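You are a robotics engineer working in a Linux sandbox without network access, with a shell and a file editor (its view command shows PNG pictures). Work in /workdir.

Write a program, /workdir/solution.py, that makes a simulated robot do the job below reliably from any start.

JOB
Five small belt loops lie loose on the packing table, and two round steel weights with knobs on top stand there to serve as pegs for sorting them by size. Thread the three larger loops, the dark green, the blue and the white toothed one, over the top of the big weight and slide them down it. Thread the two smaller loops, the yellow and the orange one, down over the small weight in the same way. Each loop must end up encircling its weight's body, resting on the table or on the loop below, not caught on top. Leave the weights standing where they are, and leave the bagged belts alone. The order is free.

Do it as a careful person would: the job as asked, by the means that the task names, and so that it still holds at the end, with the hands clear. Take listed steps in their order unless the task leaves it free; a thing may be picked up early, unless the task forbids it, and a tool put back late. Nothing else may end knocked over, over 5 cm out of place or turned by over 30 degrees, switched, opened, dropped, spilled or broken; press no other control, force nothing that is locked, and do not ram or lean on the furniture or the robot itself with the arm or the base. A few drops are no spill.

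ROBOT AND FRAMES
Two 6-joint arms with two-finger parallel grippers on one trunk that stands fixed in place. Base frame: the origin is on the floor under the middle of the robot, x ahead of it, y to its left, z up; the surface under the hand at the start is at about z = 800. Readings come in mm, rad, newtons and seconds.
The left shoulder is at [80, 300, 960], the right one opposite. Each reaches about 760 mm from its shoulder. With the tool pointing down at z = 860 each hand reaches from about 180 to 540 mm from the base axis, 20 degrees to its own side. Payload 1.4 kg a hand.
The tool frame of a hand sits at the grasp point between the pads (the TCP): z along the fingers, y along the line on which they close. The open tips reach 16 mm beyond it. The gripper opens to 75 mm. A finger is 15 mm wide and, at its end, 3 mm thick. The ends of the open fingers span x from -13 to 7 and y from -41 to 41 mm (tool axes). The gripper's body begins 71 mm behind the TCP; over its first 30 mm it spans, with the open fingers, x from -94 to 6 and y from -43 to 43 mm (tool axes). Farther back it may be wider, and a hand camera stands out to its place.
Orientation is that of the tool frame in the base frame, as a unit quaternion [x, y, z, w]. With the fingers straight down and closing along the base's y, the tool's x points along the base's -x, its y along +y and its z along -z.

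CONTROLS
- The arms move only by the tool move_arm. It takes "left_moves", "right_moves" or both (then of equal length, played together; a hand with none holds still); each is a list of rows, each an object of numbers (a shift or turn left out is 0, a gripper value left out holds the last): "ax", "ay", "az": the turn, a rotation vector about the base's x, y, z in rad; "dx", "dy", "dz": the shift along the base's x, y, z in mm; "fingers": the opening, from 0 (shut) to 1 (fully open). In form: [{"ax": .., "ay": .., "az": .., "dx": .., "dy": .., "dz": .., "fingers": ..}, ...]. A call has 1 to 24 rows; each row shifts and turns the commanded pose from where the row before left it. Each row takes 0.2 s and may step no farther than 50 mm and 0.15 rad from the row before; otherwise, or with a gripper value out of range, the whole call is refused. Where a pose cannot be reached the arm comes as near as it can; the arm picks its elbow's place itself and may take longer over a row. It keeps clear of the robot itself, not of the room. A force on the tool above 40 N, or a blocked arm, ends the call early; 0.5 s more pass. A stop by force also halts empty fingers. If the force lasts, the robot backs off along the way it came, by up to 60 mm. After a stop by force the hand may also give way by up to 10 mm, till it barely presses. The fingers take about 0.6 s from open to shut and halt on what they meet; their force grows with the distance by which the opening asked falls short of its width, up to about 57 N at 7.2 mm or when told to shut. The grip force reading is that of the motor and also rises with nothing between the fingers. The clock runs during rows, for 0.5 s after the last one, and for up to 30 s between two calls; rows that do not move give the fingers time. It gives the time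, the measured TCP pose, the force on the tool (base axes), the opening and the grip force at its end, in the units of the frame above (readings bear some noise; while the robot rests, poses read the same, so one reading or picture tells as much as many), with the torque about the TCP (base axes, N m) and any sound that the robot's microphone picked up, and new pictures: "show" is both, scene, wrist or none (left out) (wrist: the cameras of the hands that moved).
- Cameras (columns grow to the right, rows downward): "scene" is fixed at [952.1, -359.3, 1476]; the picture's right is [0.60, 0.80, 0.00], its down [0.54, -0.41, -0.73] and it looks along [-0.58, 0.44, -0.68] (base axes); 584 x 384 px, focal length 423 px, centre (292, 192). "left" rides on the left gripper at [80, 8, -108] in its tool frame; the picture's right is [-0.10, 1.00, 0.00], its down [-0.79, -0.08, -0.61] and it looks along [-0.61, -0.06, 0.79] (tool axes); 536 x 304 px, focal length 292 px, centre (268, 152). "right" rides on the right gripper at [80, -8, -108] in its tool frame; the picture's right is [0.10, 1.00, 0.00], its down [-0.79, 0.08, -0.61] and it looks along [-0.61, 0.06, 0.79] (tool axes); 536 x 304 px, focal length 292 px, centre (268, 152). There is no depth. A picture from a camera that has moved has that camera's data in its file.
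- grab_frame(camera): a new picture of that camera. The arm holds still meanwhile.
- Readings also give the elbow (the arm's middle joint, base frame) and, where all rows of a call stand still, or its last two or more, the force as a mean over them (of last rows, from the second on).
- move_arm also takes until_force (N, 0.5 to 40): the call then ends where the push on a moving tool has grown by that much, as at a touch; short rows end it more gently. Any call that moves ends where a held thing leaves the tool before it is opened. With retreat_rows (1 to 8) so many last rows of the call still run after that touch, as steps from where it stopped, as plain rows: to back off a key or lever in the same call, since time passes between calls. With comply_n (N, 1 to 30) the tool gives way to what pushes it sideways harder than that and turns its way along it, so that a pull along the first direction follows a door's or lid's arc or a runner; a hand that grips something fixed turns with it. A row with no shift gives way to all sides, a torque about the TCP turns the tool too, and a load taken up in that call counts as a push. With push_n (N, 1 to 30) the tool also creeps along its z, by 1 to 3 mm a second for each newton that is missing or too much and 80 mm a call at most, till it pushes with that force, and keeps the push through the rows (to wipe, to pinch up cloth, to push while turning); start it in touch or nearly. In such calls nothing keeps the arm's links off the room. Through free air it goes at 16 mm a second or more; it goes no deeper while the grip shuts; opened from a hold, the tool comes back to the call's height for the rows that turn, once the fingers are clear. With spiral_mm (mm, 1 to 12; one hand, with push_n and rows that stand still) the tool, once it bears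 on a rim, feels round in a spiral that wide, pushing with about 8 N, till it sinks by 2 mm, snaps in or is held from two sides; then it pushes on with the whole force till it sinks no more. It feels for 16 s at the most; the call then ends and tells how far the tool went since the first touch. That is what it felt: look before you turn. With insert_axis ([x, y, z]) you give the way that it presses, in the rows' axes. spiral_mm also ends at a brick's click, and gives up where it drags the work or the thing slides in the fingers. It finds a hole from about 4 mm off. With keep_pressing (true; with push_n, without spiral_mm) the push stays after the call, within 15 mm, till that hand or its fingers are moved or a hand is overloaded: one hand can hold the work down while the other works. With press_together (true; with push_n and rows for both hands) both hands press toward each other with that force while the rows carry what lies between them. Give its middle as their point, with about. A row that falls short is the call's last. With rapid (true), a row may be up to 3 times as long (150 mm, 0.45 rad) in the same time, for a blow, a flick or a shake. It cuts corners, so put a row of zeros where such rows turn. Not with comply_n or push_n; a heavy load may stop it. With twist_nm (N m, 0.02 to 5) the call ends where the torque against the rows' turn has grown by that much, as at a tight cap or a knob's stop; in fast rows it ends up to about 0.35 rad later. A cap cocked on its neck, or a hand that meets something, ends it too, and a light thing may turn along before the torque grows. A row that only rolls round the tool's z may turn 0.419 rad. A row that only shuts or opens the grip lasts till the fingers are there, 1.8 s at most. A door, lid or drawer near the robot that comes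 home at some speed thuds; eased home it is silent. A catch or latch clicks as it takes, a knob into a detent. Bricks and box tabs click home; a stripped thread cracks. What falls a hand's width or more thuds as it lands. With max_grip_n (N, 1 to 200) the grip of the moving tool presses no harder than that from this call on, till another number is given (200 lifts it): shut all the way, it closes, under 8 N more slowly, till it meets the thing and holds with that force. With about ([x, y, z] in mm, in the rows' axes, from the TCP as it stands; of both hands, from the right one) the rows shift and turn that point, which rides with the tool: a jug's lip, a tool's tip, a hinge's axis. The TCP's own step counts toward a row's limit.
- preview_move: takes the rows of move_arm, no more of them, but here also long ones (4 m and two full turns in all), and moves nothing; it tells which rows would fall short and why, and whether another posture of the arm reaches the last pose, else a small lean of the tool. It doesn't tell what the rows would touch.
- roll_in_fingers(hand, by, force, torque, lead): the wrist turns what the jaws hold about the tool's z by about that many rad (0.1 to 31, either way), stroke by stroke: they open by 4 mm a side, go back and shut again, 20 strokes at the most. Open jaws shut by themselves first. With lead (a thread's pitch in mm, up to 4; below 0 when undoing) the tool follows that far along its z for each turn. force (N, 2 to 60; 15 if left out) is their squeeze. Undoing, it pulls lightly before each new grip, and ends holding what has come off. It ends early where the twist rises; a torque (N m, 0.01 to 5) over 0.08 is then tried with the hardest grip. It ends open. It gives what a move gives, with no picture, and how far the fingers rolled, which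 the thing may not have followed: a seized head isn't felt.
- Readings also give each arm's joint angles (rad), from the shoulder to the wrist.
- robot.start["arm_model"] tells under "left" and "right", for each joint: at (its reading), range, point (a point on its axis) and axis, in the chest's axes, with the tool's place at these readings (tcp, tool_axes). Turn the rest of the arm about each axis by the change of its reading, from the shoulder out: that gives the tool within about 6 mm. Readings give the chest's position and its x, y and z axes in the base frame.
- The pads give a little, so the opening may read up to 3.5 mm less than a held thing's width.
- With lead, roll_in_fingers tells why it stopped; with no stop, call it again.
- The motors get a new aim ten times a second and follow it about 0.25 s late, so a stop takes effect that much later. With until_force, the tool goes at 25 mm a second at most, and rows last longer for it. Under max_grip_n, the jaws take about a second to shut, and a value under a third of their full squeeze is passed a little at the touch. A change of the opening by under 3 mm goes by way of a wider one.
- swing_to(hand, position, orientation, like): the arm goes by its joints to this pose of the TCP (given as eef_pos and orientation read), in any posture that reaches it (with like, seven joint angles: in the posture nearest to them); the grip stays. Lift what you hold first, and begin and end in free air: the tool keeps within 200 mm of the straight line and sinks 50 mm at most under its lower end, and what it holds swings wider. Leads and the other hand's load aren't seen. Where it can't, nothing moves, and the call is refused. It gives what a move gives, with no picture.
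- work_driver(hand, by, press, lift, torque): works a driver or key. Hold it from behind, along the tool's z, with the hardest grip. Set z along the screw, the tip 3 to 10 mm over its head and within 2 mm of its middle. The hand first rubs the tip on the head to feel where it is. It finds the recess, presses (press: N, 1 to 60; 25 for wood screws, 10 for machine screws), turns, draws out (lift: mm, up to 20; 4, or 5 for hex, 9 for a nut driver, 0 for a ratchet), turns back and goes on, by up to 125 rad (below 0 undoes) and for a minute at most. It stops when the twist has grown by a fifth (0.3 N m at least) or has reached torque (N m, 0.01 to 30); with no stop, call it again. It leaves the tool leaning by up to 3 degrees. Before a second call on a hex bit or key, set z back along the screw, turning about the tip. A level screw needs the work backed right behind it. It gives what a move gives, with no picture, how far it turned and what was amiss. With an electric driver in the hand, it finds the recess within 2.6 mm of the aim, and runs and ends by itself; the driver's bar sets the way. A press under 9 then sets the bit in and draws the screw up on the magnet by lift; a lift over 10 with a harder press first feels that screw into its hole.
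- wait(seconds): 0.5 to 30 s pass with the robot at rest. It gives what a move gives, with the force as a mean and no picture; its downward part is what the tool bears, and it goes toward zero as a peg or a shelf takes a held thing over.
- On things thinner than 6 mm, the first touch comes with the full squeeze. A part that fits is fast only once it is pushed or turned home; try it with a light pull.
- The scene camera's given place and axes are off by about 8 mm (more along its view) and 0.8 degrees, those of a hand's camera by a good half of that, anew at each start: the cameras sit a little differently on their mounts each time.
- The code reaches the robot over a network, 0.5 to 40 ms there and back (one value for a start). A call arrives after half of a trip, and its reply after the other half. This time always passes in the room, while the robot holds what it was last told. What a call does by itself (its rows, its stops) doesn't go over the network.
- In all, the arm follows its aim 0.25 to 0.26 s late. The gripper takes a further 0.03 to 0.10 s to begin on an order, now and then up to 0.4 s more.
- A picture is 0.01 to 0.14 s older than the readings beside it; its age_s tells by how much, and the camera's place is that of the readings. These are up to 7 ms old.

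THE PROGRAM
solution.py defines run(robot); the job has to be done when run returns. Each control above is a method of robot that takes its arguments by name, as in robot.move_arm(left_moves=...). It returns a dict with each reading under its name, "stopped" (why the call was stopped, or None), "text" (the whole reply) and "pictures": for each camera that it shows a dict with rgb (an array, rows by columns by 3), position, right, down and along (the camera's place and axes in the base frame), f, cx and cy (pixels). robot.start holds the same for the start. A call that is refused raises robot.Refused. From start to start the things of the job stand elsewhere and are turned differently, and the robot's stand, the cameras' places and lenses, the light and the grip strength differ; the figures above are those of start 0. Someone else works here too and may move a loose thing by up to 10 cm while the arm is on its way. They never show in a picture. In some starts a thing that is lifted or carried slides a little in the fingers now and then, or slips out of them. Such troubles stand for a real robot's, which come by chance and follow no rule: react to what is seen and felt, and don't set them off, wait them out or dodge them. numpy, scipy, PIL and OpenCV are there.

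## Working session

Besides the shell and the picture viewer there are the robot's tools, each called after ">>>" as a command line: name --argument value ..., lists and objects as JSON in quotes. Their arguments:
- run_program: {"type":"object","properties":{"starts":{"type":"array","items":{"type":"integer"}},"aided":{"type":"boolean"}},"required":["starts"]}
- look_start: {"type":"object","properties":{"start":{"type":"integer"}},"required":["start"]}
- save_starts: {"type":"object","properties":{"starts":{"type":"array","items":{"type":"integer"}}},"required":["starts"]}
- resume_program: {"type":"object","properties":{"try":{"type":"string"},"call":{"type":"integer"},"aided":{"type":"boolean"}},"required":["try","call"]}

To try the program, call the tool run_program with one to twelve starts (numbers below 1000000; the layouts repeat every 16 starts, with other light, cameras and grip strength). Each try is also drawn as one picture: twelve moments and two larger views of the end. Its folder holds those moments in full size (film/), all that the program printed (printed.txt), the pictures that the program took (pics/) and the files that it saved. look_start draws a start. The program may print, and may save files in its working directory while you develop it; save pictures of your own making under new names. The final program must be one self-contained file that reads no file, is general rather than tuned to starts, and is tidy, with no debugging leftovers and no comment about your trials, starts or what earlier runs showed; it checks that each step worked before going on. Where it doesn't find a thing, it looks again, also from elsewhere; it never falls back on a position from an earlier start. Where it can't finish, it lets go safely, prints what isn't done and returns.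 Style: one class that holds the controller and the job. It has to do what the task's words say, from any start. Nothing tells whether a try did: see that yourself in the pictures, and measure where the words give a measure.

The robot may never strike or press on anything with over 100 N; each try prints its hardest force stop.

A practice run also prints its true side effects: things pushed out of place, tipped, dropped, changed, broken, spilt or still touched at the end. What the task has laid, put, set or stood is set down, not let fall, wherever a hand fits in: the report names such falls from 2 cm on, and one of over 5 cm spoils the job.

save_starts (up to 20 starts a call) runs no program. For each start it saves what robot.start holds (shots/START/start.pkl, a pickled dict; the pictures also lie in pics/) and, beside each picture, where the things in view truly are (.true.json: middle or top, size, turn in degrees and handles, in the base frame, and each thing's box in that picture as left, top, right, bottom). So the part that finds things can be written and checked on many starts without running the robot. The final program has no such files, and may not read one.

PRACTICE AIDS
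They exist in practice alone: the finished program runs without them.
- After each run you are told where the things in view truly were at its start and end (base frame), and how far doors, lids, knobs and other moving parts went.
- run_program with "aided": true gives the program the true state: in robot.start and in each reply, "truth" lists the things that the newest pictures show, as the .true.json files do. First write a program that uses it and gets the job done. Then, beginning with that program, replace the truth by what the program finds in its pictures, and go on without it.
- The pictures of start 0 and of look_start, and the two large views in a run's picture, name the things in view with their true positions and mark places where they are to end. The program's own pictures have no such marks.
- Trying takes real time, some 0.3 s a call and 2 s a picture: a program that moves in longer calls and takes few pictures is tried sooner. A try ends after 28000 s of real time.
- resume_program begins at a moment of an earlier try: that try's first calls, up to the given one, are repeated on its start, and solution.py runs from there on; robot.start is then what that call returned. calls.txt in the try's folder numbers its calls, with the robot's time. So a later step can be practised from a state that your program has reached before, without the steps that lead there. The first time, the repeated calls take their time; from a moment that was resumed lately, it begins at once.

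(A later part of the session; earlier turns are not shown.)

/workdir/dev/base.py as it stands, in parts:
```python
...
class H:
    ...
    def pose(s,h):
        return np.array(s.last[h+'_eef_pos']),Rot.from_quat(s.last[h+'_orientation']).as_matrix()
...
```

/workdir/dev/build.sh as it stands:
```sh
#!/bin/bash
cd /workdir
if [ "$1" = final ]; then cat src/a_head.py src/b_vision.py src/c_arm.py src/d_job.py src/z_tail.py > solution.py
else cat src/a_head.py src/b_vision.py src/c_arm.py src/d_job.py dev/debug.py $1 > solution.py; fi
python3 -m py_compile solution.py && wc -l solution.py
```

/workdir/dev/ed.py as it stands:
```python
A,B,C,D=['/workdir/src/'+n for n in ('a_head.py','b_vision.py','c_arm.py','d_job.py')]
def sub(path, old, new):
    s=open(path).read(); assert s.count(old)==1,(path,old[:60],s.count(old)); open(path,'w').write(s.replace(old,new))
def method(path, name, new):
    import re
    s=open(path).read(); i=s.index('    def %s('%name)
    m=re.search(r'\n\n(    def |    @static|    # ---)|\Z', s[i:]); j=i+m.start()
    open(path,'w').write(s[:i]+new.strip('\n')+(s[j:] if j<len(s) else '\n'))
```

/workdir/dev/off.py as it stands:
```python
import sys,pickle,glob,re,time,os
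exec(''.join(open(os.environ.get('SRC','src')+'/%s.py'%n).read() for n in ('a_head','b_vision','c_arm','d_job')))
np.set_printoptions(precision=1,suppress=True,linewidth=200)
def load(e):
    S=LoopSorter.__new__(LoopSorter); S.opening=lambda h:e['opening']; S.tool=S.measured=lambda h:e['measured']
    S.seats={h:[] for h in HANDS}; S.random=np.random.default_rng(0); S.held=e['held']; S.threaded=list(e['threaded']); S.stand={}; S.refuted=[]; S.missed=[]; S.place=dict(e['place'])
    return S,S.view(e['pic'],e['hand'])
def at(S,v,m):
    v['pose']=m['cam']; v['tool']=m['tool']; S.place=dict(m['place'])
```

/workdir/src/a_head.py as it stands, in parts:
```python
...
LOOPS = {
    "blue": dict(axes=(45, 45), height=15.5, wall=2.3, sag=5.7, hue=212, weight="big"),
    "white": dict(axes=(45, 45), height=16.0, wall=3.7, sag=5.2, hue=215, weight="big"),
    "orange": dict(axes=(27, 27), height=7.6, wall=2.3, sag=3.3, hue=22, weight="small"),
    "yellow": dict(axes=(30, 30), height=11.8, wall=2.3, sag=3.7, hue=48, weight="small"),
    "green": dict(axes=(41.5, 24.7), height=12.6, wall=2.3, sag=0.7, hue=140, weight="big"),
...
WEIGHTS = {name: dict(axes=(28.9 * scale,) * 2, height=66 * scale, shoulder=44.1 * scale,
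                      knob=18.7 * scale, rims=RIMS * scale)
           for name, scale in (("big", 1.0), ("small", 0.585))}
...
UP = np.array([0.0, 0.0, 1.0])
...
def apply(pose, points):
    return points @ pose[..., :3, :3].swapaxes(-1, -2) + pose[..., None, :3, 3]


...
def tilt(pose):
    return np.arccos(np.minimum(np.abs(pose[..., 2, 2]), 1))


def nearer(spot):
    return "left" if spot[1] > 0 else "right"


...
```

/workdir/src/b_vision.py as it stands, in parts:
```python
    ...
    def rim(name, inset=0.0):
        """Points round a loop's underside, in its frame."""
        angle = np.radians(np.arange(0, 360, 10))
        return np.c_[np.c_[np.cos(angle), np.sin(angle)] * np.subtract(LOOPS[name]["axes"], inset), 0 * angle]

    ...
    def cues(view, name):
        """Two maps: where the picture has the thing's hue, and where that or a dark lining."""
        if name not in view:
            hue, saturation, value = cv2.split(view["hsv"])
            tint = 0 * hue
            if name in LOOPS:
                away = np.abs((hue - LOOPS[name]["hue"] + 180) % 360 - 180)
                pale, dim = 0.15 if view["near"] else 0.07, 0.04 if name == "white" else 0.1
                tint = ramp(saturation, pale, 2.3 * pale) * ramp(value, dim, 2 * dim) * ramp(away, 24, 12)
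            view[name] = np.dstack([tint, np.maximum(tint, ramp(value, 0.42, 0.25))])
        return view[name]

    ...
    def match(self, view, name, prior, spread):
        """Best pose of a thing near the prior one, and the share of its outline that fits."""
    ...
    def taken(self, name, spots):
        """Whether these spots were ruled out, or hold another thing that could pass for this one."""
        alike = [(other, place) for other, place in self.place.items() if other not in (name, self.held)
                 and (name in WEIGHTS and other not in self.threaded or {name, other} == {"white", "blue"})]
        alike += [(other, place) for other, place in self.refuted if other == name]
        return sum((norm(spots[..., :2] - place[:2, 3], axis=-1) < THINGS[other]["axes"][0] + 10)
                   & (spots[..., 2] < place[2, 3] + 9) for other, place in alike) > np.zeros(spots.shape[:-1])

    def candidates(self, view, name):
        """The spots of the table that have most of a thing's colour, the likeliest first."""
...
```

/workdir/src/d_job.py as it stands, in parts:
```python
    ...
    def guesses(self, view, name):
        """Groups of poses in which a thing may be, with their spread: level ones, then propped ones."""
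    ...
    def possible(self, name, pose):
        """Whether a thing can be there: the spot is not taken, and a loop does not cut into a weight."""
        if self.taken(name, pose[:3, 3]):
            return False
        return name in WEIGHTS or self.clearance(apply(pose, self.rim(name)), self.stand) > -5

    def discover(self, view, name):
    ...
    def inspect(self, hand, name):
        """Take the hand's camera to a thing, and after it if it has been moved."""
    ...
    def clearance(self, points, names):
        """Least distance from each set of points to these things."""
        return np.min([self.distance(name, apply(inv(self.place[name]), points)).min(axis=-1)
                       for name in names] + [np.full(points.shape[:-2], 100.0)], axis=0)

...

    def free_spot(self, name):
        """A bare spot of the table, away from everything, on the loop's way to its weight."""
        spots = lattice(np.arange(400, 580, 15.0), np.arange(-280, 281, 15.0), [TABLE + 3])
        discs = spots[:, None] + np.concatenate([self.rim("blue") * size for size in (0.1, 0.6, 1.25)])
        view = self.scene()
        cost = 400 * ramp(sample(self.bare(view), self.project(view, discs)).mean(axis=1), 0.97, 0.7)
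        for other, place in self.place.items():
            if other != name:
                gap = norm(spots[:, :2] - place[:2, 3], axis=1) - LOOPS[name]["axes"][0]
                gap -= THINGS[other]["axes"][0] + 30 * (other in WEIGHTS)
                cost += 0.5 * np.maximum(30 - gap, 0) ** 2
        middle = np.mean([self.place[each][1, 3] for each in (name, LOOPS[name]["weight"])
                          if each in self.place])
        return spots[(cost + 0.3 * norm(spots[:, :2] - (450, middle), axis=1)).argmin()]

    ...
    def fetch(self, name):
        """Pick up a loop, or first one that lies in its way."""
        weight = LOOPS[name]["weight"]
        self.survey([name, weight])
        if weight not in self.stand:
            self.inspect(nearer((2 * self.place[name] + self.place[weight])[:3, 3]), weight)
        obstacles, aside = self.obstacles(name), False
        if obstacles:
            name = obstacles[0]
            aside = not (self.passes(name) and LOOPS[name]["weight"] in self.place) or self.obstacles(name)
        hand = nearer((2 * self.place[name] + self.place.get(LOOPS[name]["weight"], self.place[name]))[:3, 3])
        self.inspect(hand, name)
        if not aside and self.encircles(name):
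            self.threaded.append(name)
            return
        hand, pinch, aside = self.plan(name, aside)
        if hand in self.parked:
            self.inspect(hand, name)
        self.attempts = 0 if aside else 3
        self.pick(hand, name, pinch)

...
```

```bash
cd /workdir && python3 - <<'E'
exec(open('dev/ed.py').read())
sub(D,'''        if self.taken(name, pose[:3, 3]):
            return False
        return name in WEIGHTS or self.clearance(apply(pose, self.rim(name)), self.stand) > -5
''','''        weights = [weight for weight in WEIGHTS if weight in self.place]
        cuts = name in LOOPS and self.clearance(apply(pose, self.rim(name)), weights) < -6
        return not cuts and not self.taken(name, pose[:3, 3])
''')
E
cat > dev/t_g.py <<'E'
exec(open('dev/off.py').read())
V=pickle.load(open('runs/030_start48/views.pkl','rb'))
for n in (42,44,45):
    e=V[n-1]; S,v=load(e); m=[m for m in e['matches'] if m['name']=='green'][0]; at(S,v,m); S.place.pop('green',None)
    print(n,e['truth']['green']['centre'],S.place['big'][:3,3],[s[:2] for s in S.candidates(v,'green')]); T=time.time()
    for poses,sp in S.guesses(v,'green'):
        F=sorted((S.match(v,'green',p,sp) for p in poses),key=lambda f:-f[1])[:5]
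        print('  ',len(poses),[(apply(p,UP[None]*6.3)[0].round(),round(np.degrees(tilt(p))),round(s,2),round(float(S.clearance(apply(p,S.rim('green')),['big'])))) for p,s in F])
    print(time.time()-T)
E
python3 dev/t_g.py
```

```text
42 [504.0, 58.0, 853.0] [529.7  47.  800. ] [array([616., 120.]), array([588.,  64.]), array([532.,  36.]), array([632., 180.]), array([504.,  92.]), array([572., 164.]), array([584.,   0.])]
   6 [(array([573., 141., 806.]), 0, 0.26, 40), (array([595., 135., 807.]), 1, 0.24, 56), (array([589., 134., 804.]), 0, 0.23, 44), (array([576., 143., 806.]), 0, 0.23, 45), (array([596., 137., 807.]), 0, 0.2, 59)]
   6 [(array([588.,  64., 806.]), 0, 0.0, 0), (array([588.,  64., 806.]), 0, 0.0, 0), (array([588.,  64., 806.]), 0, 0.0, 0), (array([583.,  64., 804.]), 0, 0.0, 2), (array([588.,  64., 806.]), 0, 0.0, 6)]
   6 [(array([532.,  36., 806.]), 0, 0.0, 0), (array([532.,  36., 806.]), 0, 0.0, 0), (array([541.,  44., 810.]), 0, 0.0, -4), (array([538.,  59., 812.]), 0, 0.0, -6), (array([534.,  47., 804.]), 1, 0.0, 2)]
   6 [(array([614., 163., 792.]), 0, 0.26, 89), (array([615., 160., 791.]), 1, 0.25, 88), (array([610., 166., 793.]), 0, 0.23, 86), (array([611., 159., 788.]), 1, 0.23, 80), (array([596., 169., 790.]), 0, 0.2, 78)]
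   6 [(array([514.,  65., 846.]), 7, 0.24, -26), (array([524.,  89., 835.]), 3, 0.24, -16), (array([526.,  89., 834.]), 3, 0.19, -16), (array([504.,  91., 806.]), 0, 0.0, 0), (array([504.,  92., 806.]), 0, 0.0, 0)]
   6 [(array([572., 146., 800.]), 1, 0.3, 40), (array([574., 147., 800.]), 0, 0.29, 44), (array([571., 145., 801.]), 1, 0.28, 39), (array([581., 149., 803.]), 0, 0.19, 54), (array([590., 146., 804.]), 0, 0.15, 61)]
   6 [(array([585.,   2., 807.]), 0, 0.02, 1), (array([584.,   0., 806.]), 0, 0.0, 9), (array([584.,   0., 806.]), 0, 0.0, 17), (array([584.,  -0., 806.]), 0, 0.0, 18), (array([584.,   0., 806.]), 0, 0.0, 12)]
   21 [(array([508.,  55., 851.]), 61, 0.47, 1), (array([529.,  90., 825.]), 52, 0.46, -22), (array([535.,  96., 830.]), 66, 0.45, -20), (array([532.,  87., 824.]), 28, 0.45, -13), (array([538.,  98., 815.]), 27, 0.42, 1)]
   21 [(array([508.,  55., 851.]), 62, 0.49, 0), (array([521.,  71., 835.]), 28, 0.45, -22), (array([503.,  51., 855.]), 59, 0.44, 5), (array([523.,  58., 838.]), 37, 0.28, -9), (array([512.,  56., 851.]), 7, 0.25, -23)]
   21 [(array([507.,  54., 852.]), 62, 0.48, 1), (array([503.,  51., 855.]), 61, 0.45, 5), (array([506.,  53., 853.]), 42, 0.33, -2), (array([517.,  45., 842.]), 21, 0.32, -9), (array([502.,  47., 855.]), 12, 0.3, -8)]
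20.351109981536865
44 [504.0, 58.0, 853.0] [529.7  47.  800. ] [array([576.,   4.]), array([516., -12.]), array([592.,  64.]), array([532.,  48.]), array([472.,  32.]), array([560., -56.])]
   6 [(array([550.,  10., 802.]), 0, 0.43, 5), (array([552.,   7., 799.]), 1, 0.41, 7), (array([551.,   9., 801.]), 0, 0.4, 6), (array([536.,   2., 797.]), 1, 0.27, 8), (array([537.,   1., 797.]), 2, 0.26, 9)]
   6 [(array([547.,  14., 806.]), 1, 0.42, 0), (array([544.,  16., 810.]), 1, 0.4, -3), (array([547.,  13., 806.]), 1, 0.36, 0), (array([523.,  20., 804.]), 1, 0.32, 2), (array([531.,   7., 804.]), 1, 0.26, 2)]
   6 [(array([595.,  61., 807.]), 0, 0.07, 12), (array([599.,  71., 808.]), 0, 0.04, 15), (array([592.,  64., 806.]), 0, 0.0, 0), (array([592.,  64., 806.]), 0, 0.0, 0), (array([592.,  64., 806.]), 0, 0.0, 4)]
   6 [(array([523.,  50., 805.]), 1, 0.41, 1), (array([539.,  22., 816.]), 1, 0.41, -10), (array([540.,  21., 815.]), 1, 0.4, -9), (array([532.,  48., 806.]), 0, 0.0, 0), (array([532.,  48., 806.]), 0, 0.0, 0)]
   6 [(array([511.,  51., 825.]), 1, 0.35, -19), (array([512.,  51., 822.]), 0, 0.33, -16), (array([516.,  51., 816.]), 1, 0.33, -10), (array([513.,  33., 820.]), 1, 0.21, -14), (array([452.,  22., 804.]), 1, 0.08, 17)]
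   6 [(array([556.,   3., 793.]), 1, 0.4, 13), (array([558.,   1., 791.]), 1, 0.38, 14), (array([544.,  -6., 788.]), 2, 0.27, 17), (array([536., -60., 801.]), 1, 0.08, 38), (array([542., -56., 801.]), 1, 0.07, 38)]
   21 [(array([533.,  21., 814.]), 66, 0.59, -12), (array([502.,  54., 851.]), 61, 0.52, 2), (array([502.,  54., 851.]), 61, 0.51, 2), (array([530.,  29., 819.]), 39, 0.46, -3), (array([548.,  19., 829.]), 43, 0.44, -12)]
   21 [(array([526.,  28., 823.]), 65, 0.57, -13), (array([501.,  56., 852.]), 60, 0.47, 3), (array([500.,  57., 853.]), 30, 0.46, -8), (array([520.,  38., 830.]), 41, 0.42, -7), (array([503.,  54., 848.]), 43, 0.38, -15)]
   21 [(array([529.,  64., 816.]), 64, 0.37, 0), (array([525.,  50., 830.]), 64, 0.36, -8), (array([513.,  57., 834.]), 28, 0.31, -24), (array([498.,  58., 856.]), 50, 0.27, -6), (array([534.,  63., 824.]), 6, 0.25, -17)]
18.21380114555359
45 [504.0, 58.0, 853.0] [529.7  47.  800. ] [array([584.,   0.]), array([524., -16.]), array([600.,  60.]), array([568., -60.]), array([540.,  44.]), array([476.,  24.])]
   6 [(array([555.,  -1., 800.]), 1, 0.35, 7), (array([553.,   1., 802.]), 1, 0.32, 4), (array([557., -20., 788.]), 4, 0.27, 16), (array([548., -11., 796.]), 2, 0.27, 9), (array([590.,  -4., 810.]), 0, 0.03, 20)]
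   6 [(array([548.,   7., 808.]), 1, 0.35, -2), (array([547.,   8., 810.]), 1, 0.34, -3), (array([546., -10., 799.]), 3, 0.26, 5), (array([542.,  -6., 803.]), 3, 0.26, 1), (array([545.,  -9., 800.]), 3, 0.25, 4)]
   6 [(array([598.,  67., 806.]), 0, 0.07, 12), (array([604.,  58., 809.]), 0, 0.05, 20), (array([600.,  60., 806.]), 0, 0.0, 2), (array([600.,  60., 806.]), 0, 0.0, 3), (array([601.,  63., 807.]), 0, 0.0, 13)]
   6 [(array([562., -10., 790.]), 2, 0.35, 16), (array([552., -17., 790.]), 2, 0.26, 15), (array([570., -45., 804.]), 0, 0.09, 41), (array([565., -55., 805.]), 0, 0.06, 41), (array([552., -64., 803.]), 0, 0.06, 45)]
   6 [(array([541.,  16., 818.]), 1, 0.34, -11), (array([539.,  18., 820.]), 1, 0.33, -13), (array([525.,  52., 838.]), 2, 0.17, -9), (array([540.,  44., 806.]), 0, 0.0, 0), (array([540.,  44., 806.]), 0, 0.0, 0)]
   6 [(array([518.,  52., 815.]), 1, 0.37, -9), (array([517.,  51., 816.]), 1, 0.35, -10), (array([513.,  27., 821.]), 1, 0.24, -14), (array([526.,   9., 819.]), 1, 0.23, -13), (array([526.,  10., 819.]), 1, 0.2, -13)]
   21 [(array([531.,  16., 818.]), 68, 0.59, -17), (array([553.,  16., 831.]), 40, 0.53, -7), (array([502.,  55., 852.]), 61, 0.47, 3), (array([559.,  17., 836.]), 39, 0.46, -1), (array([535.,  19., 816.]), 51, 0.41, 1)]
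   21 [(array([527.,  21., 822.]), 67, 0.6, -18), (array([502.,  54., 852.]), 61, 0.47, 2), (array([508.,  48., 845.]), 60, 0.39, -5), (array([525.,  28., 827.]), 54, 0.38, -6), (array([499.,  59., 854.]), 48, 0.36, -3)]
   21 [(array([510.,  45., 843.]), 62, 0.4, -5), (array([521.,  54., 834.]), 63, 0.28, -10), (array([518.,  54., 844.]), 9, 0.26, -15), (array([510.,  57., 845.]), 44, 0.23, -8), (array([568.,  84., 836.]), 40, 0.11, 2)]
13.780008316040039
```

```bash
cd /workdir && python3 - <<'E'
exec(open('dev/ed.py').read())
sub(D,'''        weights = [weight for weight in WEIGHTS if weight in self.place]
        cuts = name in LOOPS and self.clearance(apply(pose, self.rim(name)), weights) < -6
        return not cuts and not self.taken(name, pose[:3, 3])
''','''        if name in LOOPS:
            wall = apply(pose, self.rim(name) + UP * LOOPS[name]["height"] / 2)
            if self.clearance(wall, [weight for weight in WEIGHTS if weight in self.place]) < -6:
                return False
        return not self.taken(name, pose[:3, 3])
''')
sub(D,'''            self.inspect(nearer((2 * self.place[name] + self.place[weight])[:3, 3]), weight)
''','''            self.inspect(self.likely_hand(name), weight)
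''')
sub(D,'''        hand = nearer((2 * self.place[name] + self.place.get(LOOPS[name]["weight"], self.place[name]))[:3, 3])
        self.inspect(hand, name)
''','''        self.inspect(self.likely_hand(name), name)
''')
sub(D,'''    def free_spot(self, name):
''','''    def likely_hand(self, name):
        """The hand on whose side a loop's way to its weight mostly lies."""
        goal = self.place.get(LOOPS[name]["weight"], self.place[name])
        return nearer((2 * self.place[name] + goal)[:3, 3])

    def free_spot(self, name):
''')
E
sed -i "s/S.rim('green'))/S.rim('green')+UP*6.3)/" dev/t_g.py; python3 dev/t_g.py | grep -E "^ +21|^4"; awk 'length>110' src/*.py; dev/build.sh
```

```text
42 [504.0, 58.0, 853.0] [529.7  47.  800. ] [array([616., 120.]), array([588.,  64.]), array([532.,  36.]), array([632., 180.]), array([504.,  92.]), array([572., 164.]), array([584.,   0.])]
   21 [(array([508.,  55., 851.]), 61, 0.47, 4), (array([529.,  90., 825.]), 52, 0.46, -19), (array([535.,  96., 830.]), 66, 0.45, -18), (array([532.,  87., 824.]), 28, 0.45, -18), (array([538.,  98., 815.]), 27, 0.42, -4)]
   21 [(array([508.,  55., 851.]), 62, 0.49, 4), (array([521.,  71., 835.]), 28, 0.45, -24), (array([503.,  51., 855.]), 59, 0.44, 8), (array([523.,  58., 838.]), 37, 0.28, -3), (array([512.,  56., 851.]), 7, 0.25, -5)]
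   21 [(array([507.,  54., 852.]), 62, 0.48, 5), (array([503.,  51., 855.]), 61, 0.45, 8), (array([506.,  53., 853.]), 42, 0.33, 2), (array([517.,  45., 842.]), 21, 0.32, -7), (array([502.,  47., 855.]), 12, 0.3, -7)]
44 [504.0, 58.0, 853.0] [529.7  47.  800. ] [array([576.,   4.]), array([516., -12.]), array([592.,  64.]), array([532.,  48.]), array([472.,  32.]), array([560., -56.])]
   21 [(array([533.,  21., 814.]), 66, 0.59, -15), (array([502.,  54., 851.]), 61, 0.52, 6), (array([502.,  54., 851.]), 61, 0.51, 5), (array([530.,  29., 819.]), 39, 0.46, -7), (array([548.,  19., 829.]), 43, 0.44, -6)]
   21 [(array([526.,  28., 823.]), 65, 0.57, -14), (array([501.,  56., 852.]), 60, 0.47, 7), (array([500.,  57., 853.]), 30, 0.46, -3), (array([520.,  38., 830.]), 41, 0.42, -10), (array([503.,  54., 848.]), 43, 0.38, -6)]
   21 [(array([529.,  64., 816.]), 64, 0.37, -4), (array([525.,  50., 830.]), 64, 0.36, -9), (array([513.,  57., 834.]), 28, 0.31, -19), (array([498.,  58., 856.]), 50, 0.27, -1), (array([534.,  63., 824.]), 6, 0.25, -21)]
45 [504.0, 58.0, 853.0] [529.7  47.  800. ] [array([584.,   0.]), array([524., -16.]), array([600.,  60.]), array([568., -60.]), array([540.,  44.]), array([476.,  24.])]
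   21 [(array([531.,  16., 818.]), 68, 0.59, -21), (array([553.,  16., 831.]), 40, 0.53, -3), (array([502.,  55., 852.]), 61, 0.47, 6), (array([559.,  17., 836.]), 39, 0.46, -2), (array([535.,  19., 816.]), 51, 0.41, -3)]
   21 [(array([527.,  21., 822.]), 67, 0.6, -20), (array([502.,  54., 852.]), 61, 0.47, 6), (array([508.,  48., 845.]), 60, 0.39, -1), (array([525.,  28., 827.]), 54, 0.38, -8), (array([499.,  59., 854.]), 48, 0.36, 1)]
   21 [(array([510.,  45., 843.]), 62, 0.4, -3), (array([521.,  54., 834.]), 63, 0.28, -9), (array([518.,  54., 844.]), 9, 0.26, 1), (array([510.,  57., 845.]), 44, 0.23, -6), (array([568.,  84., 836.]), 40, 0.11, 6)]
1150 solution.py
```

```bash
cd /workdir && python3 - <<'E'
exec(open('dev/ed.py').read())
sub(D,'''            wall = apply(pose, self.rim(name) + UP * LOOPS[name]["height"] / 2)
''','''            wall = apply(pose, np.vstack([self.rim(name) + UP * z for z in (2, LOOPS[name]["height"])]))
''')
E
sed -i "s/S.rim('green')+UP\*6.3)/np.r_[S.rim('green')+UP*2,S.rim('green')+UP*12.6])/" dev/t_g.py; python3 dev/t_g.py | grep -E "^ +21|^4"; awk 'length>110' src/*.py; dev/build.sh
```

```text
42 [504.0, 58.0, 853.0] [529.7  47.  800. ] [array([616., 120.]), array([588.,  64.]), array([532.,  36.]), array([632., 180.]), array([504.,  92.]), array([572., 164.]), array([584.,   0.])]
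   21 [(array([508.,  55., 851.]), 61, 0.47, 2), (array([529.,  90., 825.]), 52, 0.46, -21), (array([535.,  96., 830.]), 66, 0.45, -20), (array([532.,  87., 824.]), 28, 0.45, -21), (array([538.,  98., 815.]), 27, 0.42, -8)]
   21 [(array([508.,  55., 851.]), 62, 0.49, 2), (array([521.,  71., 835.]), 28, 0.45, -25), (array([503.,  51., 855.]), 59, 0.44, 6), (array([523.,  58., 838.]), 37, 0.28, -8), (array([512.,  56., 851.]), 7, 0.25, -16)]
   21 [(array([507.,  54., 852.]), 62, 0.48, 3), (array([503.,  51., 855.]), 61, 0.45, 6), (array([506.,  53., 853.]), 42, 0.33, -2), (array([517.,  45., 842.]), 21, 0.32, -8), (array([502.,  47., 855.]), 12, 0.3, -8)]
44 [504.0, 58.0, 853.0] [529.7  47.  800. ] [array([576.,   4.]), array([516., -12.]), array([592.,  64.]), array([532.,  48.]), array([472.,  32.]), array([560., -56.])]
   21 [(array([533.,  21., 814.]), 66, 0.59, -18), (array([502.,  54., 851.]), 61, 0.52, 3), (array([502.,  54., 851.]), 61, 0.51, 3), (array([530.,  29., 819.]), 39, 0.46, -11), (array([548.,  19., 829.]), 43, 0.44, -11)]
   21 [(array([526.,  28., 823.]), 65, 0.57, -13), (array([501.,  56., 852.]), 60, 0.47, 4), (array([500.,  57., 853.]), 30, 0.46, -6), (array([520.,  38., 830.]), 41, 0.42, -12), (array([503.,  54., 848.]), 43, 0.38, -10)]
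   21 [(array([529.,  64., 816.]), 64, 0.37, -9), (array([525.,  50., 830.]), 64, 0.36, -10), (array([513.,  57., 834.]), 28, 0.31, -25), (array([498.,  58., 856.]), 50, 0.27, -4), (array([534.,  63., 824.]), 6, 0.25, -20)]
45 [504.0, 58.0, 853.0] [529.7  47.  800. ] [array([584.,   0.]), array([524., -16.]), array([600.,  60.]), array([568., -60.]), array([540.,  44.]), array([476.,  24.])]
   21 [(array([531.,  16., 818.]), 68, 0.59, -23), (array([553.,  16., 831.]), 40, 0.53, -6), (array([502.,  55., 852.]), 61, 0.47, 4), (array([559.,  17., 836.]), 39, 0.46, 1), (array([535.,  19., 816.]), 51, 0.41, -7)]
   21 [(array([527.,  21., 822.]), 67, 0.6, -19), (array([502.,  54., 852.]), 61, 0.47, 4), (array([508.,  48., 845.]), 60, 0.39, -4), (array([525.,  28., 827.]), 54, 0.38, -11), (array([499.,  59., 854.]), 48, 0.36, -1)]
   21 [(array([510.,  45., 843.]), 62, 0.4, -5), (array([521.,  54., 834.]), 63, 0.28, -11), (array([518.,  54., 844.]), 9, 0.26, -15), (array([510.,  57., 845.]), 44, 0.23, -7), (array([568.,  84., 836.]), 40, 0.11, 3)]
1150 solution.py
```

```bash
cd /workdir && sed -i 's/for weight in WEIGHTS if weight in self.place\]) < -6/for weight in WEIGHTS if weight in self.place]) < -5/' src/d_job.py && dev/build.sh && cp -r src dev/src_031
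```

```text
1150 solution.py
```

>>> run_program --starts '[120,48,119,130,131,132,133,134,135,136,137,138]' --aided true

```text
start 120: the program ran to its end; ended at 280 s after 157 calls; force stops 0; side effects: none; picture: runs/035_start120/film.png
truly, at the start (base frame, mm): 60 mm flat belt middle [355.0, 78.0, 806.0], turned -78.0 degrees; check weight middle [449.0, 201.0, 819.0], turned 158.0 degrees; 54 mm flat belt middle [350.0, 309.0, 804.0], turned 123.0 degrees; 90 mm timing belt middle [326.0, -44.0, 808.0], turned 122.0 degrees; check weight middle [466.0, -48.0, 833.0], turned -63.0 degrees; 90 mm flat belt middle [400.0, -160.0, 808.0], turned 90.0 degrees; green belt middle [541.0, -226.0, 806.0], turned 143.0 degrees; packing list middle [740.0, 330.0, 800.0], its own corners [[686.0, 213.0, 800.0], [868.0, 318.0, 801.0], [794.0, 447.0, 800.0], [612.0, 342.0, 800.0]], 100% lying open; bag of belts middle [701.0, -512.0, 890.0], turned 93.0 degrees
truly, at the end (base frame, mm): 60 mm flat belt middle [447.0, 200.0, 813.0], turned -66.0 degrees; check weight middle [449.0, 201.0, 819.0], turned 158.0 degrees; 54 mm flat belt middle [449.0, 204.0, 804.0], turned 112.0 degrees; 90 mm timing belt middle [461.0, -49.0, 824.0], turned 149.0 degrees; check weight middle [466.0, -48.0, 833.0], turned -63.0 degrees; 90 mm flat belt middle [459.0, -51.0, 808.0], turned 147.0 degrees; green belt middle [466.0, -47.0, 850.0], turned -173.0 degrees; bag of belts middle [701.0, -512.0, 890.0], turned 93.0 degrees
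Done: the blue loop lies round the body of the big weight.
Done: the white loop lies round the body of the big weight.
Done: the orange loop lies round the body of the small weight.
Done: the yellow loop lies round the body of the small weight.
Not done in full: the green loop lies round the neck of the big weight, on its shoulder. Its hole is narrower than the body.

start 48: the program ran to its end; ended at 268 s after 169 calls; force stops 0; side effects: none; picture: runs/035_start48/film.png
truly, at the start (base frame, mm): 60 mm flat belt middle [412.0, 70.0, 806.0], turned -34.0 degrees; check weight middle [592.0, 124.0, 819.0], turned -86.0 degrees; 54 mm flat belt middle [496.0, 207.0, 804.0], turned 77.0 degrees; 90 mm timing belt middle [438.0, -44.0, 808.0], turned 93.0 degrees; check weight middle [528.0, 51.0, 833.0], turned 10.0 degrees; 90 mm flat belt middle [429.0, -193.0, 808.0], turned -157.0 degrees; green belt middle [611.0, -147.0, 806.0], turned 49.0 degrees; packing list middle [790.0, 280.0, 800.0], its own corners [[736.0, 163.0, 800.0], [918.0, 268.0, 801.0], [844.0, 397.0, 800.0], [662.0, 292.0, 800.0]], 100% lying open
truly, at the end (base frame, mm): 60 mm flat belt middle [592.0, 124.0, 814.0], turned 0.0 degrees; check weight middle [592.0, 122.0, 819.0], turned -86.0 degrees; 54 mm flat belt middle [593.0, 125.0, 804.0], turned 76.0 degrees; 90 mm timing belt middle [529.0, 57.0, 824.0], turned 110.0 degrees; check weight middle [528.0, 51.0, 833.0], turned 10.0 degrees; 90 mm flat belt middle [521.0, 52.0, 808.0], turned -132.0 degrees; green belt middle [526.0, 51.0, 850.0], turned 78.0 degrees
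Done: the blue loop lies round the body of the big weight.
Done: the white loop lies round the body of the big weight.
Done: the orange loop lies round the body of the small weight.
Done: the yellow loop lies round the body of the small weight.
Not done in full: the green loop lies round the neck of the big weight, on its shoulder. Its hole is narrower than the body.

start 119: the program ran to its end; ended at 283 s after 179 calls; force stops 0; side effects: none; picture: runs/035_start119/film.png
truly, at the start (base frame, mm): 60 mm flat belt middle [383.0, 90.0, 806.0], turned -113.0 degrees; check weight middle [466.0, 110.0, 819.0], turned 90.0 degrees; 54 mm flat belt middle [377.0, 322.0, 804.0], turned -71.0 degrees; 90 mm timing belt middle [412.0, -68.0, 808.0], turned 127.0 degrees; check weight middle [545.0, -40.0, 833.0], turned 98.0 degrees; 90 mm flat belt middle [432.0, -205.0, 808.0], turned 87.0 degrees; green belt middle [658.0, -166.0, 806.0], turned -148.0 degrees; packing list middle [740.0, 280.0, 800.0], its own corners [[686.0, 163.0, 800.0], [868.0, 268.0, 801.0], [794.0, 397.0, 800.0], [612.0, 292.0, 800.0]], 100% lying open; bag of belts middle [701.0, -562.0, 890.0], turned 93.0 degrees; roll of clear tape middle [640.0, 660.0, 830.0], turned 90.0 degrees
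truly, at the end (base frame, mm): 60 mm flat belt middle [464.0, 108.0, 814.0], turned -129.0 degrees; check weight middle [468.0, 113.0, 819.0], turned 91.0 degrees; 54 mm flat belt middle [467.0, 111.0, 804.0], turned -126.0 degrees; 90 mm timing belt middle [613.0, -33.0, 824.0], turned 118.0 degrees; check weight middle [620.0, -33.0, 833.0], turned 94.0 degrees; 90 mm flat belt middle [613.0, -30.0, 808.0], turned 91.0 degrees; green belt middle [621.0, -34.0, 850.0], turned -104.0 degrees; roll of clear tape middle [640.0, 660.0, 830.0], turned 90.0 degrees; packing list middle [740.0, 280.0, 800.0], its own corners [[686.0, 163.0, 800.0], [868.0, 268.0, 801.0], [794.0, 397.0, 800.0], [612.0, 292.0, 800.0]], 100% lying open
Setback: the orange loop caught on the small weight.
Done: the blue loop lies round the body of the big weight.
Done: the white loop lies round the body of the big weight.
Done: the orange loop lies round the body of the small weight.
Done: the yellow loop lies round the body of the small weight.
Not done in full: the green loop lies round the neck of the big weight, on its shoulder. Its hole is narrower than the body.

start 130: the program ran to its end; ended at 257 s after 167 calls; force stops 0; side effects: none; picture: runs/035_start130/film.png
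truly, at the start (base frame, mm): 60 mm flat belt middle [427.0, 34.0, 806.0], turned 92.0 degrees; check weight middle [504.0, 163.0, 819.0], turned -102.0 degrees; 54 mm flat belt middle [396.0, 230.0, 804.0], turned -111.0 degrees; 90 mm timing belt middle [444.0, -66.0, 808.0], turned 154.0 degrees; check weight middle [565.0, -44.0, 833.0], turned -178.0 degrees; 90 mm flat belt middle [414.0, -203.0, 808.0], turned -35.0 degrees; green belt middle [566.0, -146.0, 806.0], turned 33.0 degrees; packing list middle [790.0, 280.0, 800.0], its own corners [[736.0, 163.0, 800.0], [918.0, 268.0, 801.0], [844.0, 397.0, 800.0], [662.0, 292.0, 800.0]], 100% lying open
truly, at the end (base frame, mm): 60 mm flat belt middle [560.0, 109.0, 813.0], turned 110.0 degrees; check weight middle [561.0, 103.0, 819.0], turned -111.0 degrees; 54 mm flat belt middle [559.0, 100.0, 804.0], turned -132.0 degrees; 90 mm timing belt middle [565.0, -51.0, 824.0], turned 129.0 degrees; check weight middle [566.0, -45.0, 833.0], turned -178.0 degrees; 90 mm flat belt middle [559.0, -41.0, 808.0], turned -21.0 degrees; green belt middle [568.0, -44.0, 850.0], turned 70.0 degrees
Done: the blue loop lies round the body of the big weight.
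Done: the white loop lies round the body of the big weight.
Done: the orange loop lies round the body of the small weight.
Done: the yellow loop lies round the body of the small weight.
Not done in full: the green loop lies round the neck of the big weight, on its shoulder. Its hole is narrower than the body.

start 131: the program ran to its end; ended at 257 s after 169 calls; force stops 0; side effects: none; picture: runs/035_start131/film.png
truly, at the start (base frame, mm): 60 mm flat belt middle [376.0, 67.0, 806.0], turned 85.0 degrees; check weight middle [487.0, 179.0, 819.0], turned -52.0 degrees; 54 mm flat belt middle [354.0, 241.0, 804.0], turned -20.0 degrees; 90 mm timing belt middle [408.0, -72.0, 808.0], turned -27.0 degrees; check weight middle [544.0, -75.0, 833.0], turned 95.0 degrees; 90 mm flat belt middle [432.0, -201.0, 808.0], turned -35.0 degrees; green belt middle [594.0, -248.0, 806.0], turned -85.0 degrees; packing list middle [740.0, 280.0, 800.0], its own corners [[686.0, 163.0, 800.0], [868.0, 268.0, 801.0], [794.0, 397.0, 800.0], [612.0, 292.0, 800.0]], 100% lying open; bag of belts middle [701.0, -562.0, 890.0], turned 93.0 degrees
truly, at the end (base frame, mm): 60 mm flat belt middle [487.0, 180.0, 814.0], turned 111.0 degrees; check weight middle [486.0, 174.0, 819.0], turned -53.0 degrees; 54 mm flat belt middle [485.0, 176.0, 804.0], turned -13.0 degrees; 90 mm timing belt middle [538.0, -72.0, 824.0], turned -22.0 degrees; check weight middle [544.0, -75.0, 833.0], turned 95.0 degrees; 90 mm flat belt middle [537.0, -73.0, 808.0], turned -13.0 degrees; green belt middle [546.0, -79.0, 850.0], turned -53.0 degrees
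Setback: the orange loop caught on the small weight.
Done: the blue loop lies round the body of the big weight.
Done: the white loop lies round the body of the big weight.
Done: the orange loop lies round the body of the small weight.
Done: the yellow loop lies round the body of the small weight.
Not done in full: the green loop lies round the neck of the big weight, on its shoulder. Its hole is narrower than the body.

start 132: the program ran to its end; ended at 295 s after 181 calls; force stops 0; side effects: none; picture: runs/035_start132/film.png
truly, at the start (base frame, mm): 60 mm flat belt middle [391.0, 122.0, 806.0], turned -33.0 degrees; check weight middle [575.0, 204.0, 819.0], turned -29.0 degrees; 54 mm flat belt middle [449.0, 365.0, 804.0], turned -152.0 degrees; 90 mm timing belt middle [422.0, 14.0, 808.0], turned -71.0 degrees; check weight middle [553.0, 99.0, 833.0], turned 131.0 degrees; 90 mm flat belt middle [418.0, -128.0, 808.0], turned -91.0 degrees; green belt middle [624.0, -116.0, 806.0], turned -7.0 degrees; packing list middle [790.0, 330.0, 800.0], its own corners [[736.0, 213.0, 800.0], [918.0, 318.0, 801.0], [844.0, 447.0, 800.0], [662.0, 342.0, 800.0]], 100% lying open; bag of belts middle [751.0, -512.0, 890.0], turned 93.0 degrees
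truly, at the end (base frame, mm): 60 mm flat belt middle [579.0, 204.0, 814.0], turned 13.0 degrees; check weight middle [576.0, 199.0, 819.0], turned -30.0 degrees; 54 mm flat belt middle [576.0, 203.0, 804.0], turned -155.0 degrees; 90 mm timing belt middle [511.0, 153.0, 824.0], turned -83.0 degrees; check weight middle [517.0, 154.0, 833.0], turned 117.0 degrees; 90 mm flat belt middle [514.0, 161.0, 808.0], turned -68.0 degrees; green belt middle [515.0, 156.0, 850.0], turned -27.0 degrees
Done: the blue loop lies round the body of the big weight.
Done: the white loop lies round the body of the big weight.
Done: the orange loop lies round the body of the small weight.
Done: the yellow loop lies round the body of the small weight.
Not done in full: the green loop lies round the neck of the big weight, on its shoulder. Its hole is narrower than the body.

start 133: the program ran to its end; ended at 239 s after 151 calls; force stops 0; side effects: none; picture: runs/035_start133/film.png
truly, at the start (base frame, mm): 60 mm flat belt middle [463.0, 91.0, 806.0], turned 177.0 degrees; check weight middle [564.0, 226.0, 819.0], turned -21.0 degrees; 54 mm flat belt middle [498.0, 348.0, 804.0], turned -107.0 degrees; 90 mm timing belt middle [446.0, -28.0, 808.0], turned 41.0 degrees; check weight middle [567.0, 16.0, 833.0], turned -90.0 degrees; 90 mm flat belt middle [470.0, -159.0, 808.0], turned 30.0 degrees; green belt middle [630.0, -181.0, 806.0], turned -83.0 degrees
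truly, at the end (base frame, mm): 60 mm flat belt middle [565.0, 226.0, 814.0], turned 179.0 degrees; check weight middle [566.0, 231.0, 819.0], turned -20.0 degrees; 54 mm flat belt middle [563.0, 227.0, 804.0], turned -139.0 degrees; 90 mm timing belt middle [567.0, 9.0, 824.0], turned 28.0 degrees; check weight middle [567.0, 16.0, 833.0], turned -90.0 degrees; 90 mm flat belt middle [560.0, 17.0, 808.0], turned 48.0 degrees; green belt middle [566.0, 22.0, 850.0], turned -81.0 degrees
Done: the blue loop lies round the body of the big weight.
Done: the white loop lies round the body of the big weight.
Done: the orange loop lies round the body of the small weight.
Done: the yellow loop lies round the body of the small weight.
Not done in full: the green loop lies round the neck of the big weight, on its shoulder. Its hole is narrower than the body.

start 134: the program ran to its end; ended at 290 s after 183 calls; force stops 0; side effects: none; picture: runs/035_start134/film.png
truly, at the start (base frame, mm): 60 mm flat belt middle [447.0, 7.0, 806.0], turned -78.0 degrees; check weight middle [631.0, 130.0, 819.0], turned 3.0 degrees; 54 mm flat belt middle [465.0, 171.0, 804.0], turned 45.0 degrees; 90 mm timing belt middle [466.0, -126.0, 808.0], turned 8.0 degrees; check weight middle [609.0, -88.0, 833.0], turned 73.0 degrees; 90 mm flat belt middle [425.0, -241.0, 808.0], turned 71.0 degrees; green belt middle [617.0, -242.0, 806.0], turned 80.0 degrees
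truly, at the end (base frame, mm): 60 mm flat belt middle [631.0, 130.0, 814.0], turned -68.0 degrees; check weight middle [634.0, 124.0, 819.0], turned 1.0 degrees; 54 mm flat belt middle [633.0, 126.0, 804.0], turned 55.0 degrees; 90 mm timing belt middle [604.0, -86.0, 824.0], turned 34.0 degrees; check weight middle [609.0, -88.0, 833.0], turned 73.0 degrees; 90 mm flat belt middle [602.0, -87.0, 808.0], turned 104.0 degrees; green belt middle [609.0, -83.0, 850.0], turned 99.0 degrees
Setback: the white loop is not under the hand.
Setback: the orange loop caught on the small weight.
Done: the blue loop lies round the body of the big weight.
Done: the white loop lies round the body of the big weight.
Done: the orange loop lies round the body of the small weight.
Done: the yellow loop lies round the body of the small weight.
Not done in full: the green loop lies round the neck of the big weight, on its shoulder. Its hole is narrower than the body.

start 135: the program ran to its end; ended at 262 s after 168 calls; force stops 0; side effects: none; picture: runs/035_start135/film.png
truly, at the start (base frame, mm): 60 mm flat belt middle [383.0, 90.0, 806.0], turned -113.0 degrees; check weight middle [466.0, 110.0, 819.0], turned 90.0 degrees; 54 mm flat belt middle [377.0, 322.0, 804.0], turned -71.0 degrees; 90 mm timing belt middle [412.0, -68.0, 808.0], turned 127.0 degrees; check weight middle [545.0, -40.0, 833.0], turned 98.0 degrees; 90 mm flat belt middle [432.0, -205.0, 808.0], turned 87.0 degrees; green belt middle [658.0, -166.0, 806.0], turned -148.0 degrees; packing list middle [740.0, 280.0, 800.0], its own corners [[686.0, 163.0, 800.0], [868.0, 268.0, 801.0], [794.0, 397.0, 800.0], [612.0, 292.0, 800.0]], 100% lying open; bag of belts middle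 [701.0, -562.0, 890.0], turned 93.0 degrees; roll of clear tape middle [640.0, 660.0, 830.0], turned 90.0 degrees
truly, at the end (base frame, mm): 60 mm flat belt middle [467.0, 107.0, 806.0], turned -105.0 degrees; check weight middle [469.0, 114.0, 819.0], turned 90.0 degrees; 54 mm flat belt middle [465.0, 113.0, 816.0], turned -127.0 degrees; 90 mm timing belt middle [540.0, -38.0, 824.0], turned 134.0 degrees; check weight middle [545.0, -40.0, 833.0], turned 98.0 degrees; 90 mm flat belt middle [537.0, -39.0, 808.0], turned 112.0 degrees; green belt middle [544.0, -43.0, 850.0], turned -99.0 degrees; roll of clear tape middle [640.0, 660.0, 830.0], turned 90.0 degrees
Setback: the yellow loop caught on the small weight.
Done: the blue loop lies round the body of the big weight.
Done: the white loop lies round the body of the big weight.
Done: the orange loop lies round the body of the small weight.
Done: the yellow loop lies round the body of the small weight.
Not done in full: the green loop lies round the neck of the big weight, on its shoulder. Its hole is narrower than the body.

start 136: the program ran to its end; ended at 242 s after 153 calls; force stops 0; side effects: none; picture: runs/035_start136/film.png
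truly, at the start (base frame, mm): 60 mm flat belt middle [355.0, 78.0, 806.0], turned -78.0 degrees; check weight middle [449.0, 201.0, 819.0], turned 158.0 degrees; 54 mm flat belt middle [350.0, 309.0, 804.0], turned 123.0 degrees; 90 mm timing belt middle [326.0, -44.0, 808.0], turned 122.0 degrees; check weight middle [466.0, -48.0, 833.0], turned -63.0 degrees; 90 mm flat belt middle [400.0, -160.0, 808.0], turned 90.0 degrees; green belt middle [541.0, -226.0, 806.0], turned 143.0 degrees; packing list middle [740.0, 330.0, 800.0], its own corners [[686.0, 213.0, 800.0], [868.0, 318.0, 801.0], [794.0, 447.0, 800.0], [612.0, 342.0, 800.0]], 100% lying open; bag of belts middle [701.0, -512.0, 890.0], turned 93.0 degrees
truly, at the end (base frame, mm): 60 mm flat belt middle [450.0, 204.0, 814.0], turned -65.0 degrees; check weight middle [448.0, 198.0, 819.0], turned 158.0 degrees; 54 mm flat belt middle [450.0, 201.0, 804.0], turned 113.0 degrees; 90 mm timing belt middle [460.0, -51.0, 824.0], turned 159.0 degrees; check weight middle [466.0, -48.0, 833.0], turned -63.0 degrees; 90 mm flat belt middle [458.0, -51.0, 808.0], turned 147.0 degrees; green belt middle [462.0, -49.0, 850.0], turned 177.0 degrees
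Done: the blue loop lies round the body of the big weight.
Done: the white loop lies round the body of the big weight.
Done: the orange loop lies round the body of the small weight.
Done: the yellow loop lies round the body of the small weight.
Not done in full: the green loop lies round the neck of the big weight, on its shoulder. Its hole is narrower than the body.

start 137: the program ran to its end; ended at 325 s after 175 calls; force stops 0; side effects: none; picture: runs/035_start137/film.png
truly, at the start (base frame, mm): 60 mm flat belt middle [581.0, 111.0, 806.0], turned -148.0 degrees; check weight middle [605.0, 237.0, 819.0], turned -44.0 degrees; 54 mm flat belt middle [469.0, 342.0, 804.0], turned -47.0 degrees; 90 mm timing belt middle [499.0, 4.0, 808.0], turned 164.0 degrees; check weight middle [606.0, -30.0, 833.0], turned 74.0 degrees; 90 mm flat belt middle [459.0, -124.0, 808.0], turned 170.0 degrees; green belt middle [698.0, -137.0, 806.0], turned -115.0 degrees
truly, at the end (base frame, mm): 60 mm flat belt middle [664.0, 314.0, 814.0], turned -113.0 degrees; check weight middle [665.0, 310.0, 819.0], turned -43.0 degrees; 54 mm flat belt middle [665.0, 314.0, 804.0], turned -50.0 degrees; 90 mm timing belt middle [604.0, -25.0, 824.0], turned 159.0 degrees; check weight middle [606.0, -31.0, 833.0], turned 74.0 degrees; 90 mm flat belt middle [605.0, -36.0, 808.0], turned 165.0 degrees; green belt middle [607.0, -29.0, 850.0], turned -96.0 degrees
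Setback: the small weight is not where it was.
Setback: the yellow loop caught on the small weight.
Done: the blue loop lies round the body of the big weight.
Done: the white loop lies round the body of the big weight.
Done: the orange loop lies round the body of the small weight.
Done: the yellow loop lies round the body of the small weight.
Not done in full: the green loop lies round the neck of the big weight, on its shoulder. Its hole is narrower than the body.

start 138: the program ran to its end; ended at 293 s after 187 calls; force stops 0; side effects: none; picture: runs/035_start138/film.png
truly, at the start (base frame, mm): 60 mm flat belt middle [483.0, 44.0, 806.0], turned 32.0 degrees; check weight middle [590.0, 176.0, 819.0], turned -81.0 degrees; 54 mm flat belt middle [417.0, 225.0, 804.0], turned -140.0 degrees; 90 mm timing belt middle [490.0, -70.0, 808.0], turned -83.0 degrees; check weight middle [581.0, -89.0, 833.0], turned 178.0 degrees; 90 mm flat belt middle [501.0, -193.0, 808.0], turned -29.0 degrees; green belt middle [670.0, -154.0, 806.0], turned -6.0 degrees; packing list middle [790.0, 280.0, 800.0], its own corners [[736.0, 163.0, 800.0], [918.0, 268.0, 801.0], [844.0, 397.0, 800.0], [662.0, 292.0, 800.0]], 100% lying open
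truly, at the end (base frame, mm): 60 mm flat belt middle [585.0, 176.0, 813.0], turned 26.0 degrees; check weight middle [590.0, 176.0, 819.0], turned -83.0 degrees; 54 mm flat belt middle [588.0, 172.0, 804.0], turned -152.0 degrees; 90 mm timing belt middle [581.0, -94.0, 808.0], turned -97.0 degrees; check weight middle [581.0, -87.0, 833.0], turned 178.0 degrees; 90 mm flat belt middle [579.0, -92.0, 824.0], turned -35.0 degrees; green belt middle [584.0, -91.0, 850.0], turned -52.0 degrees
Done: the blue loop lies round the body of the big weight.
Done: the white loop lies round the body of the big weight.
Done: the orange loop lies round the body of the small weight.
Done: the yellow loop lies round the body of the small weight.
Not done in full: the green loop lies round the neck of the big weight, on its shoulder. Its hole is narrower than the body.
```

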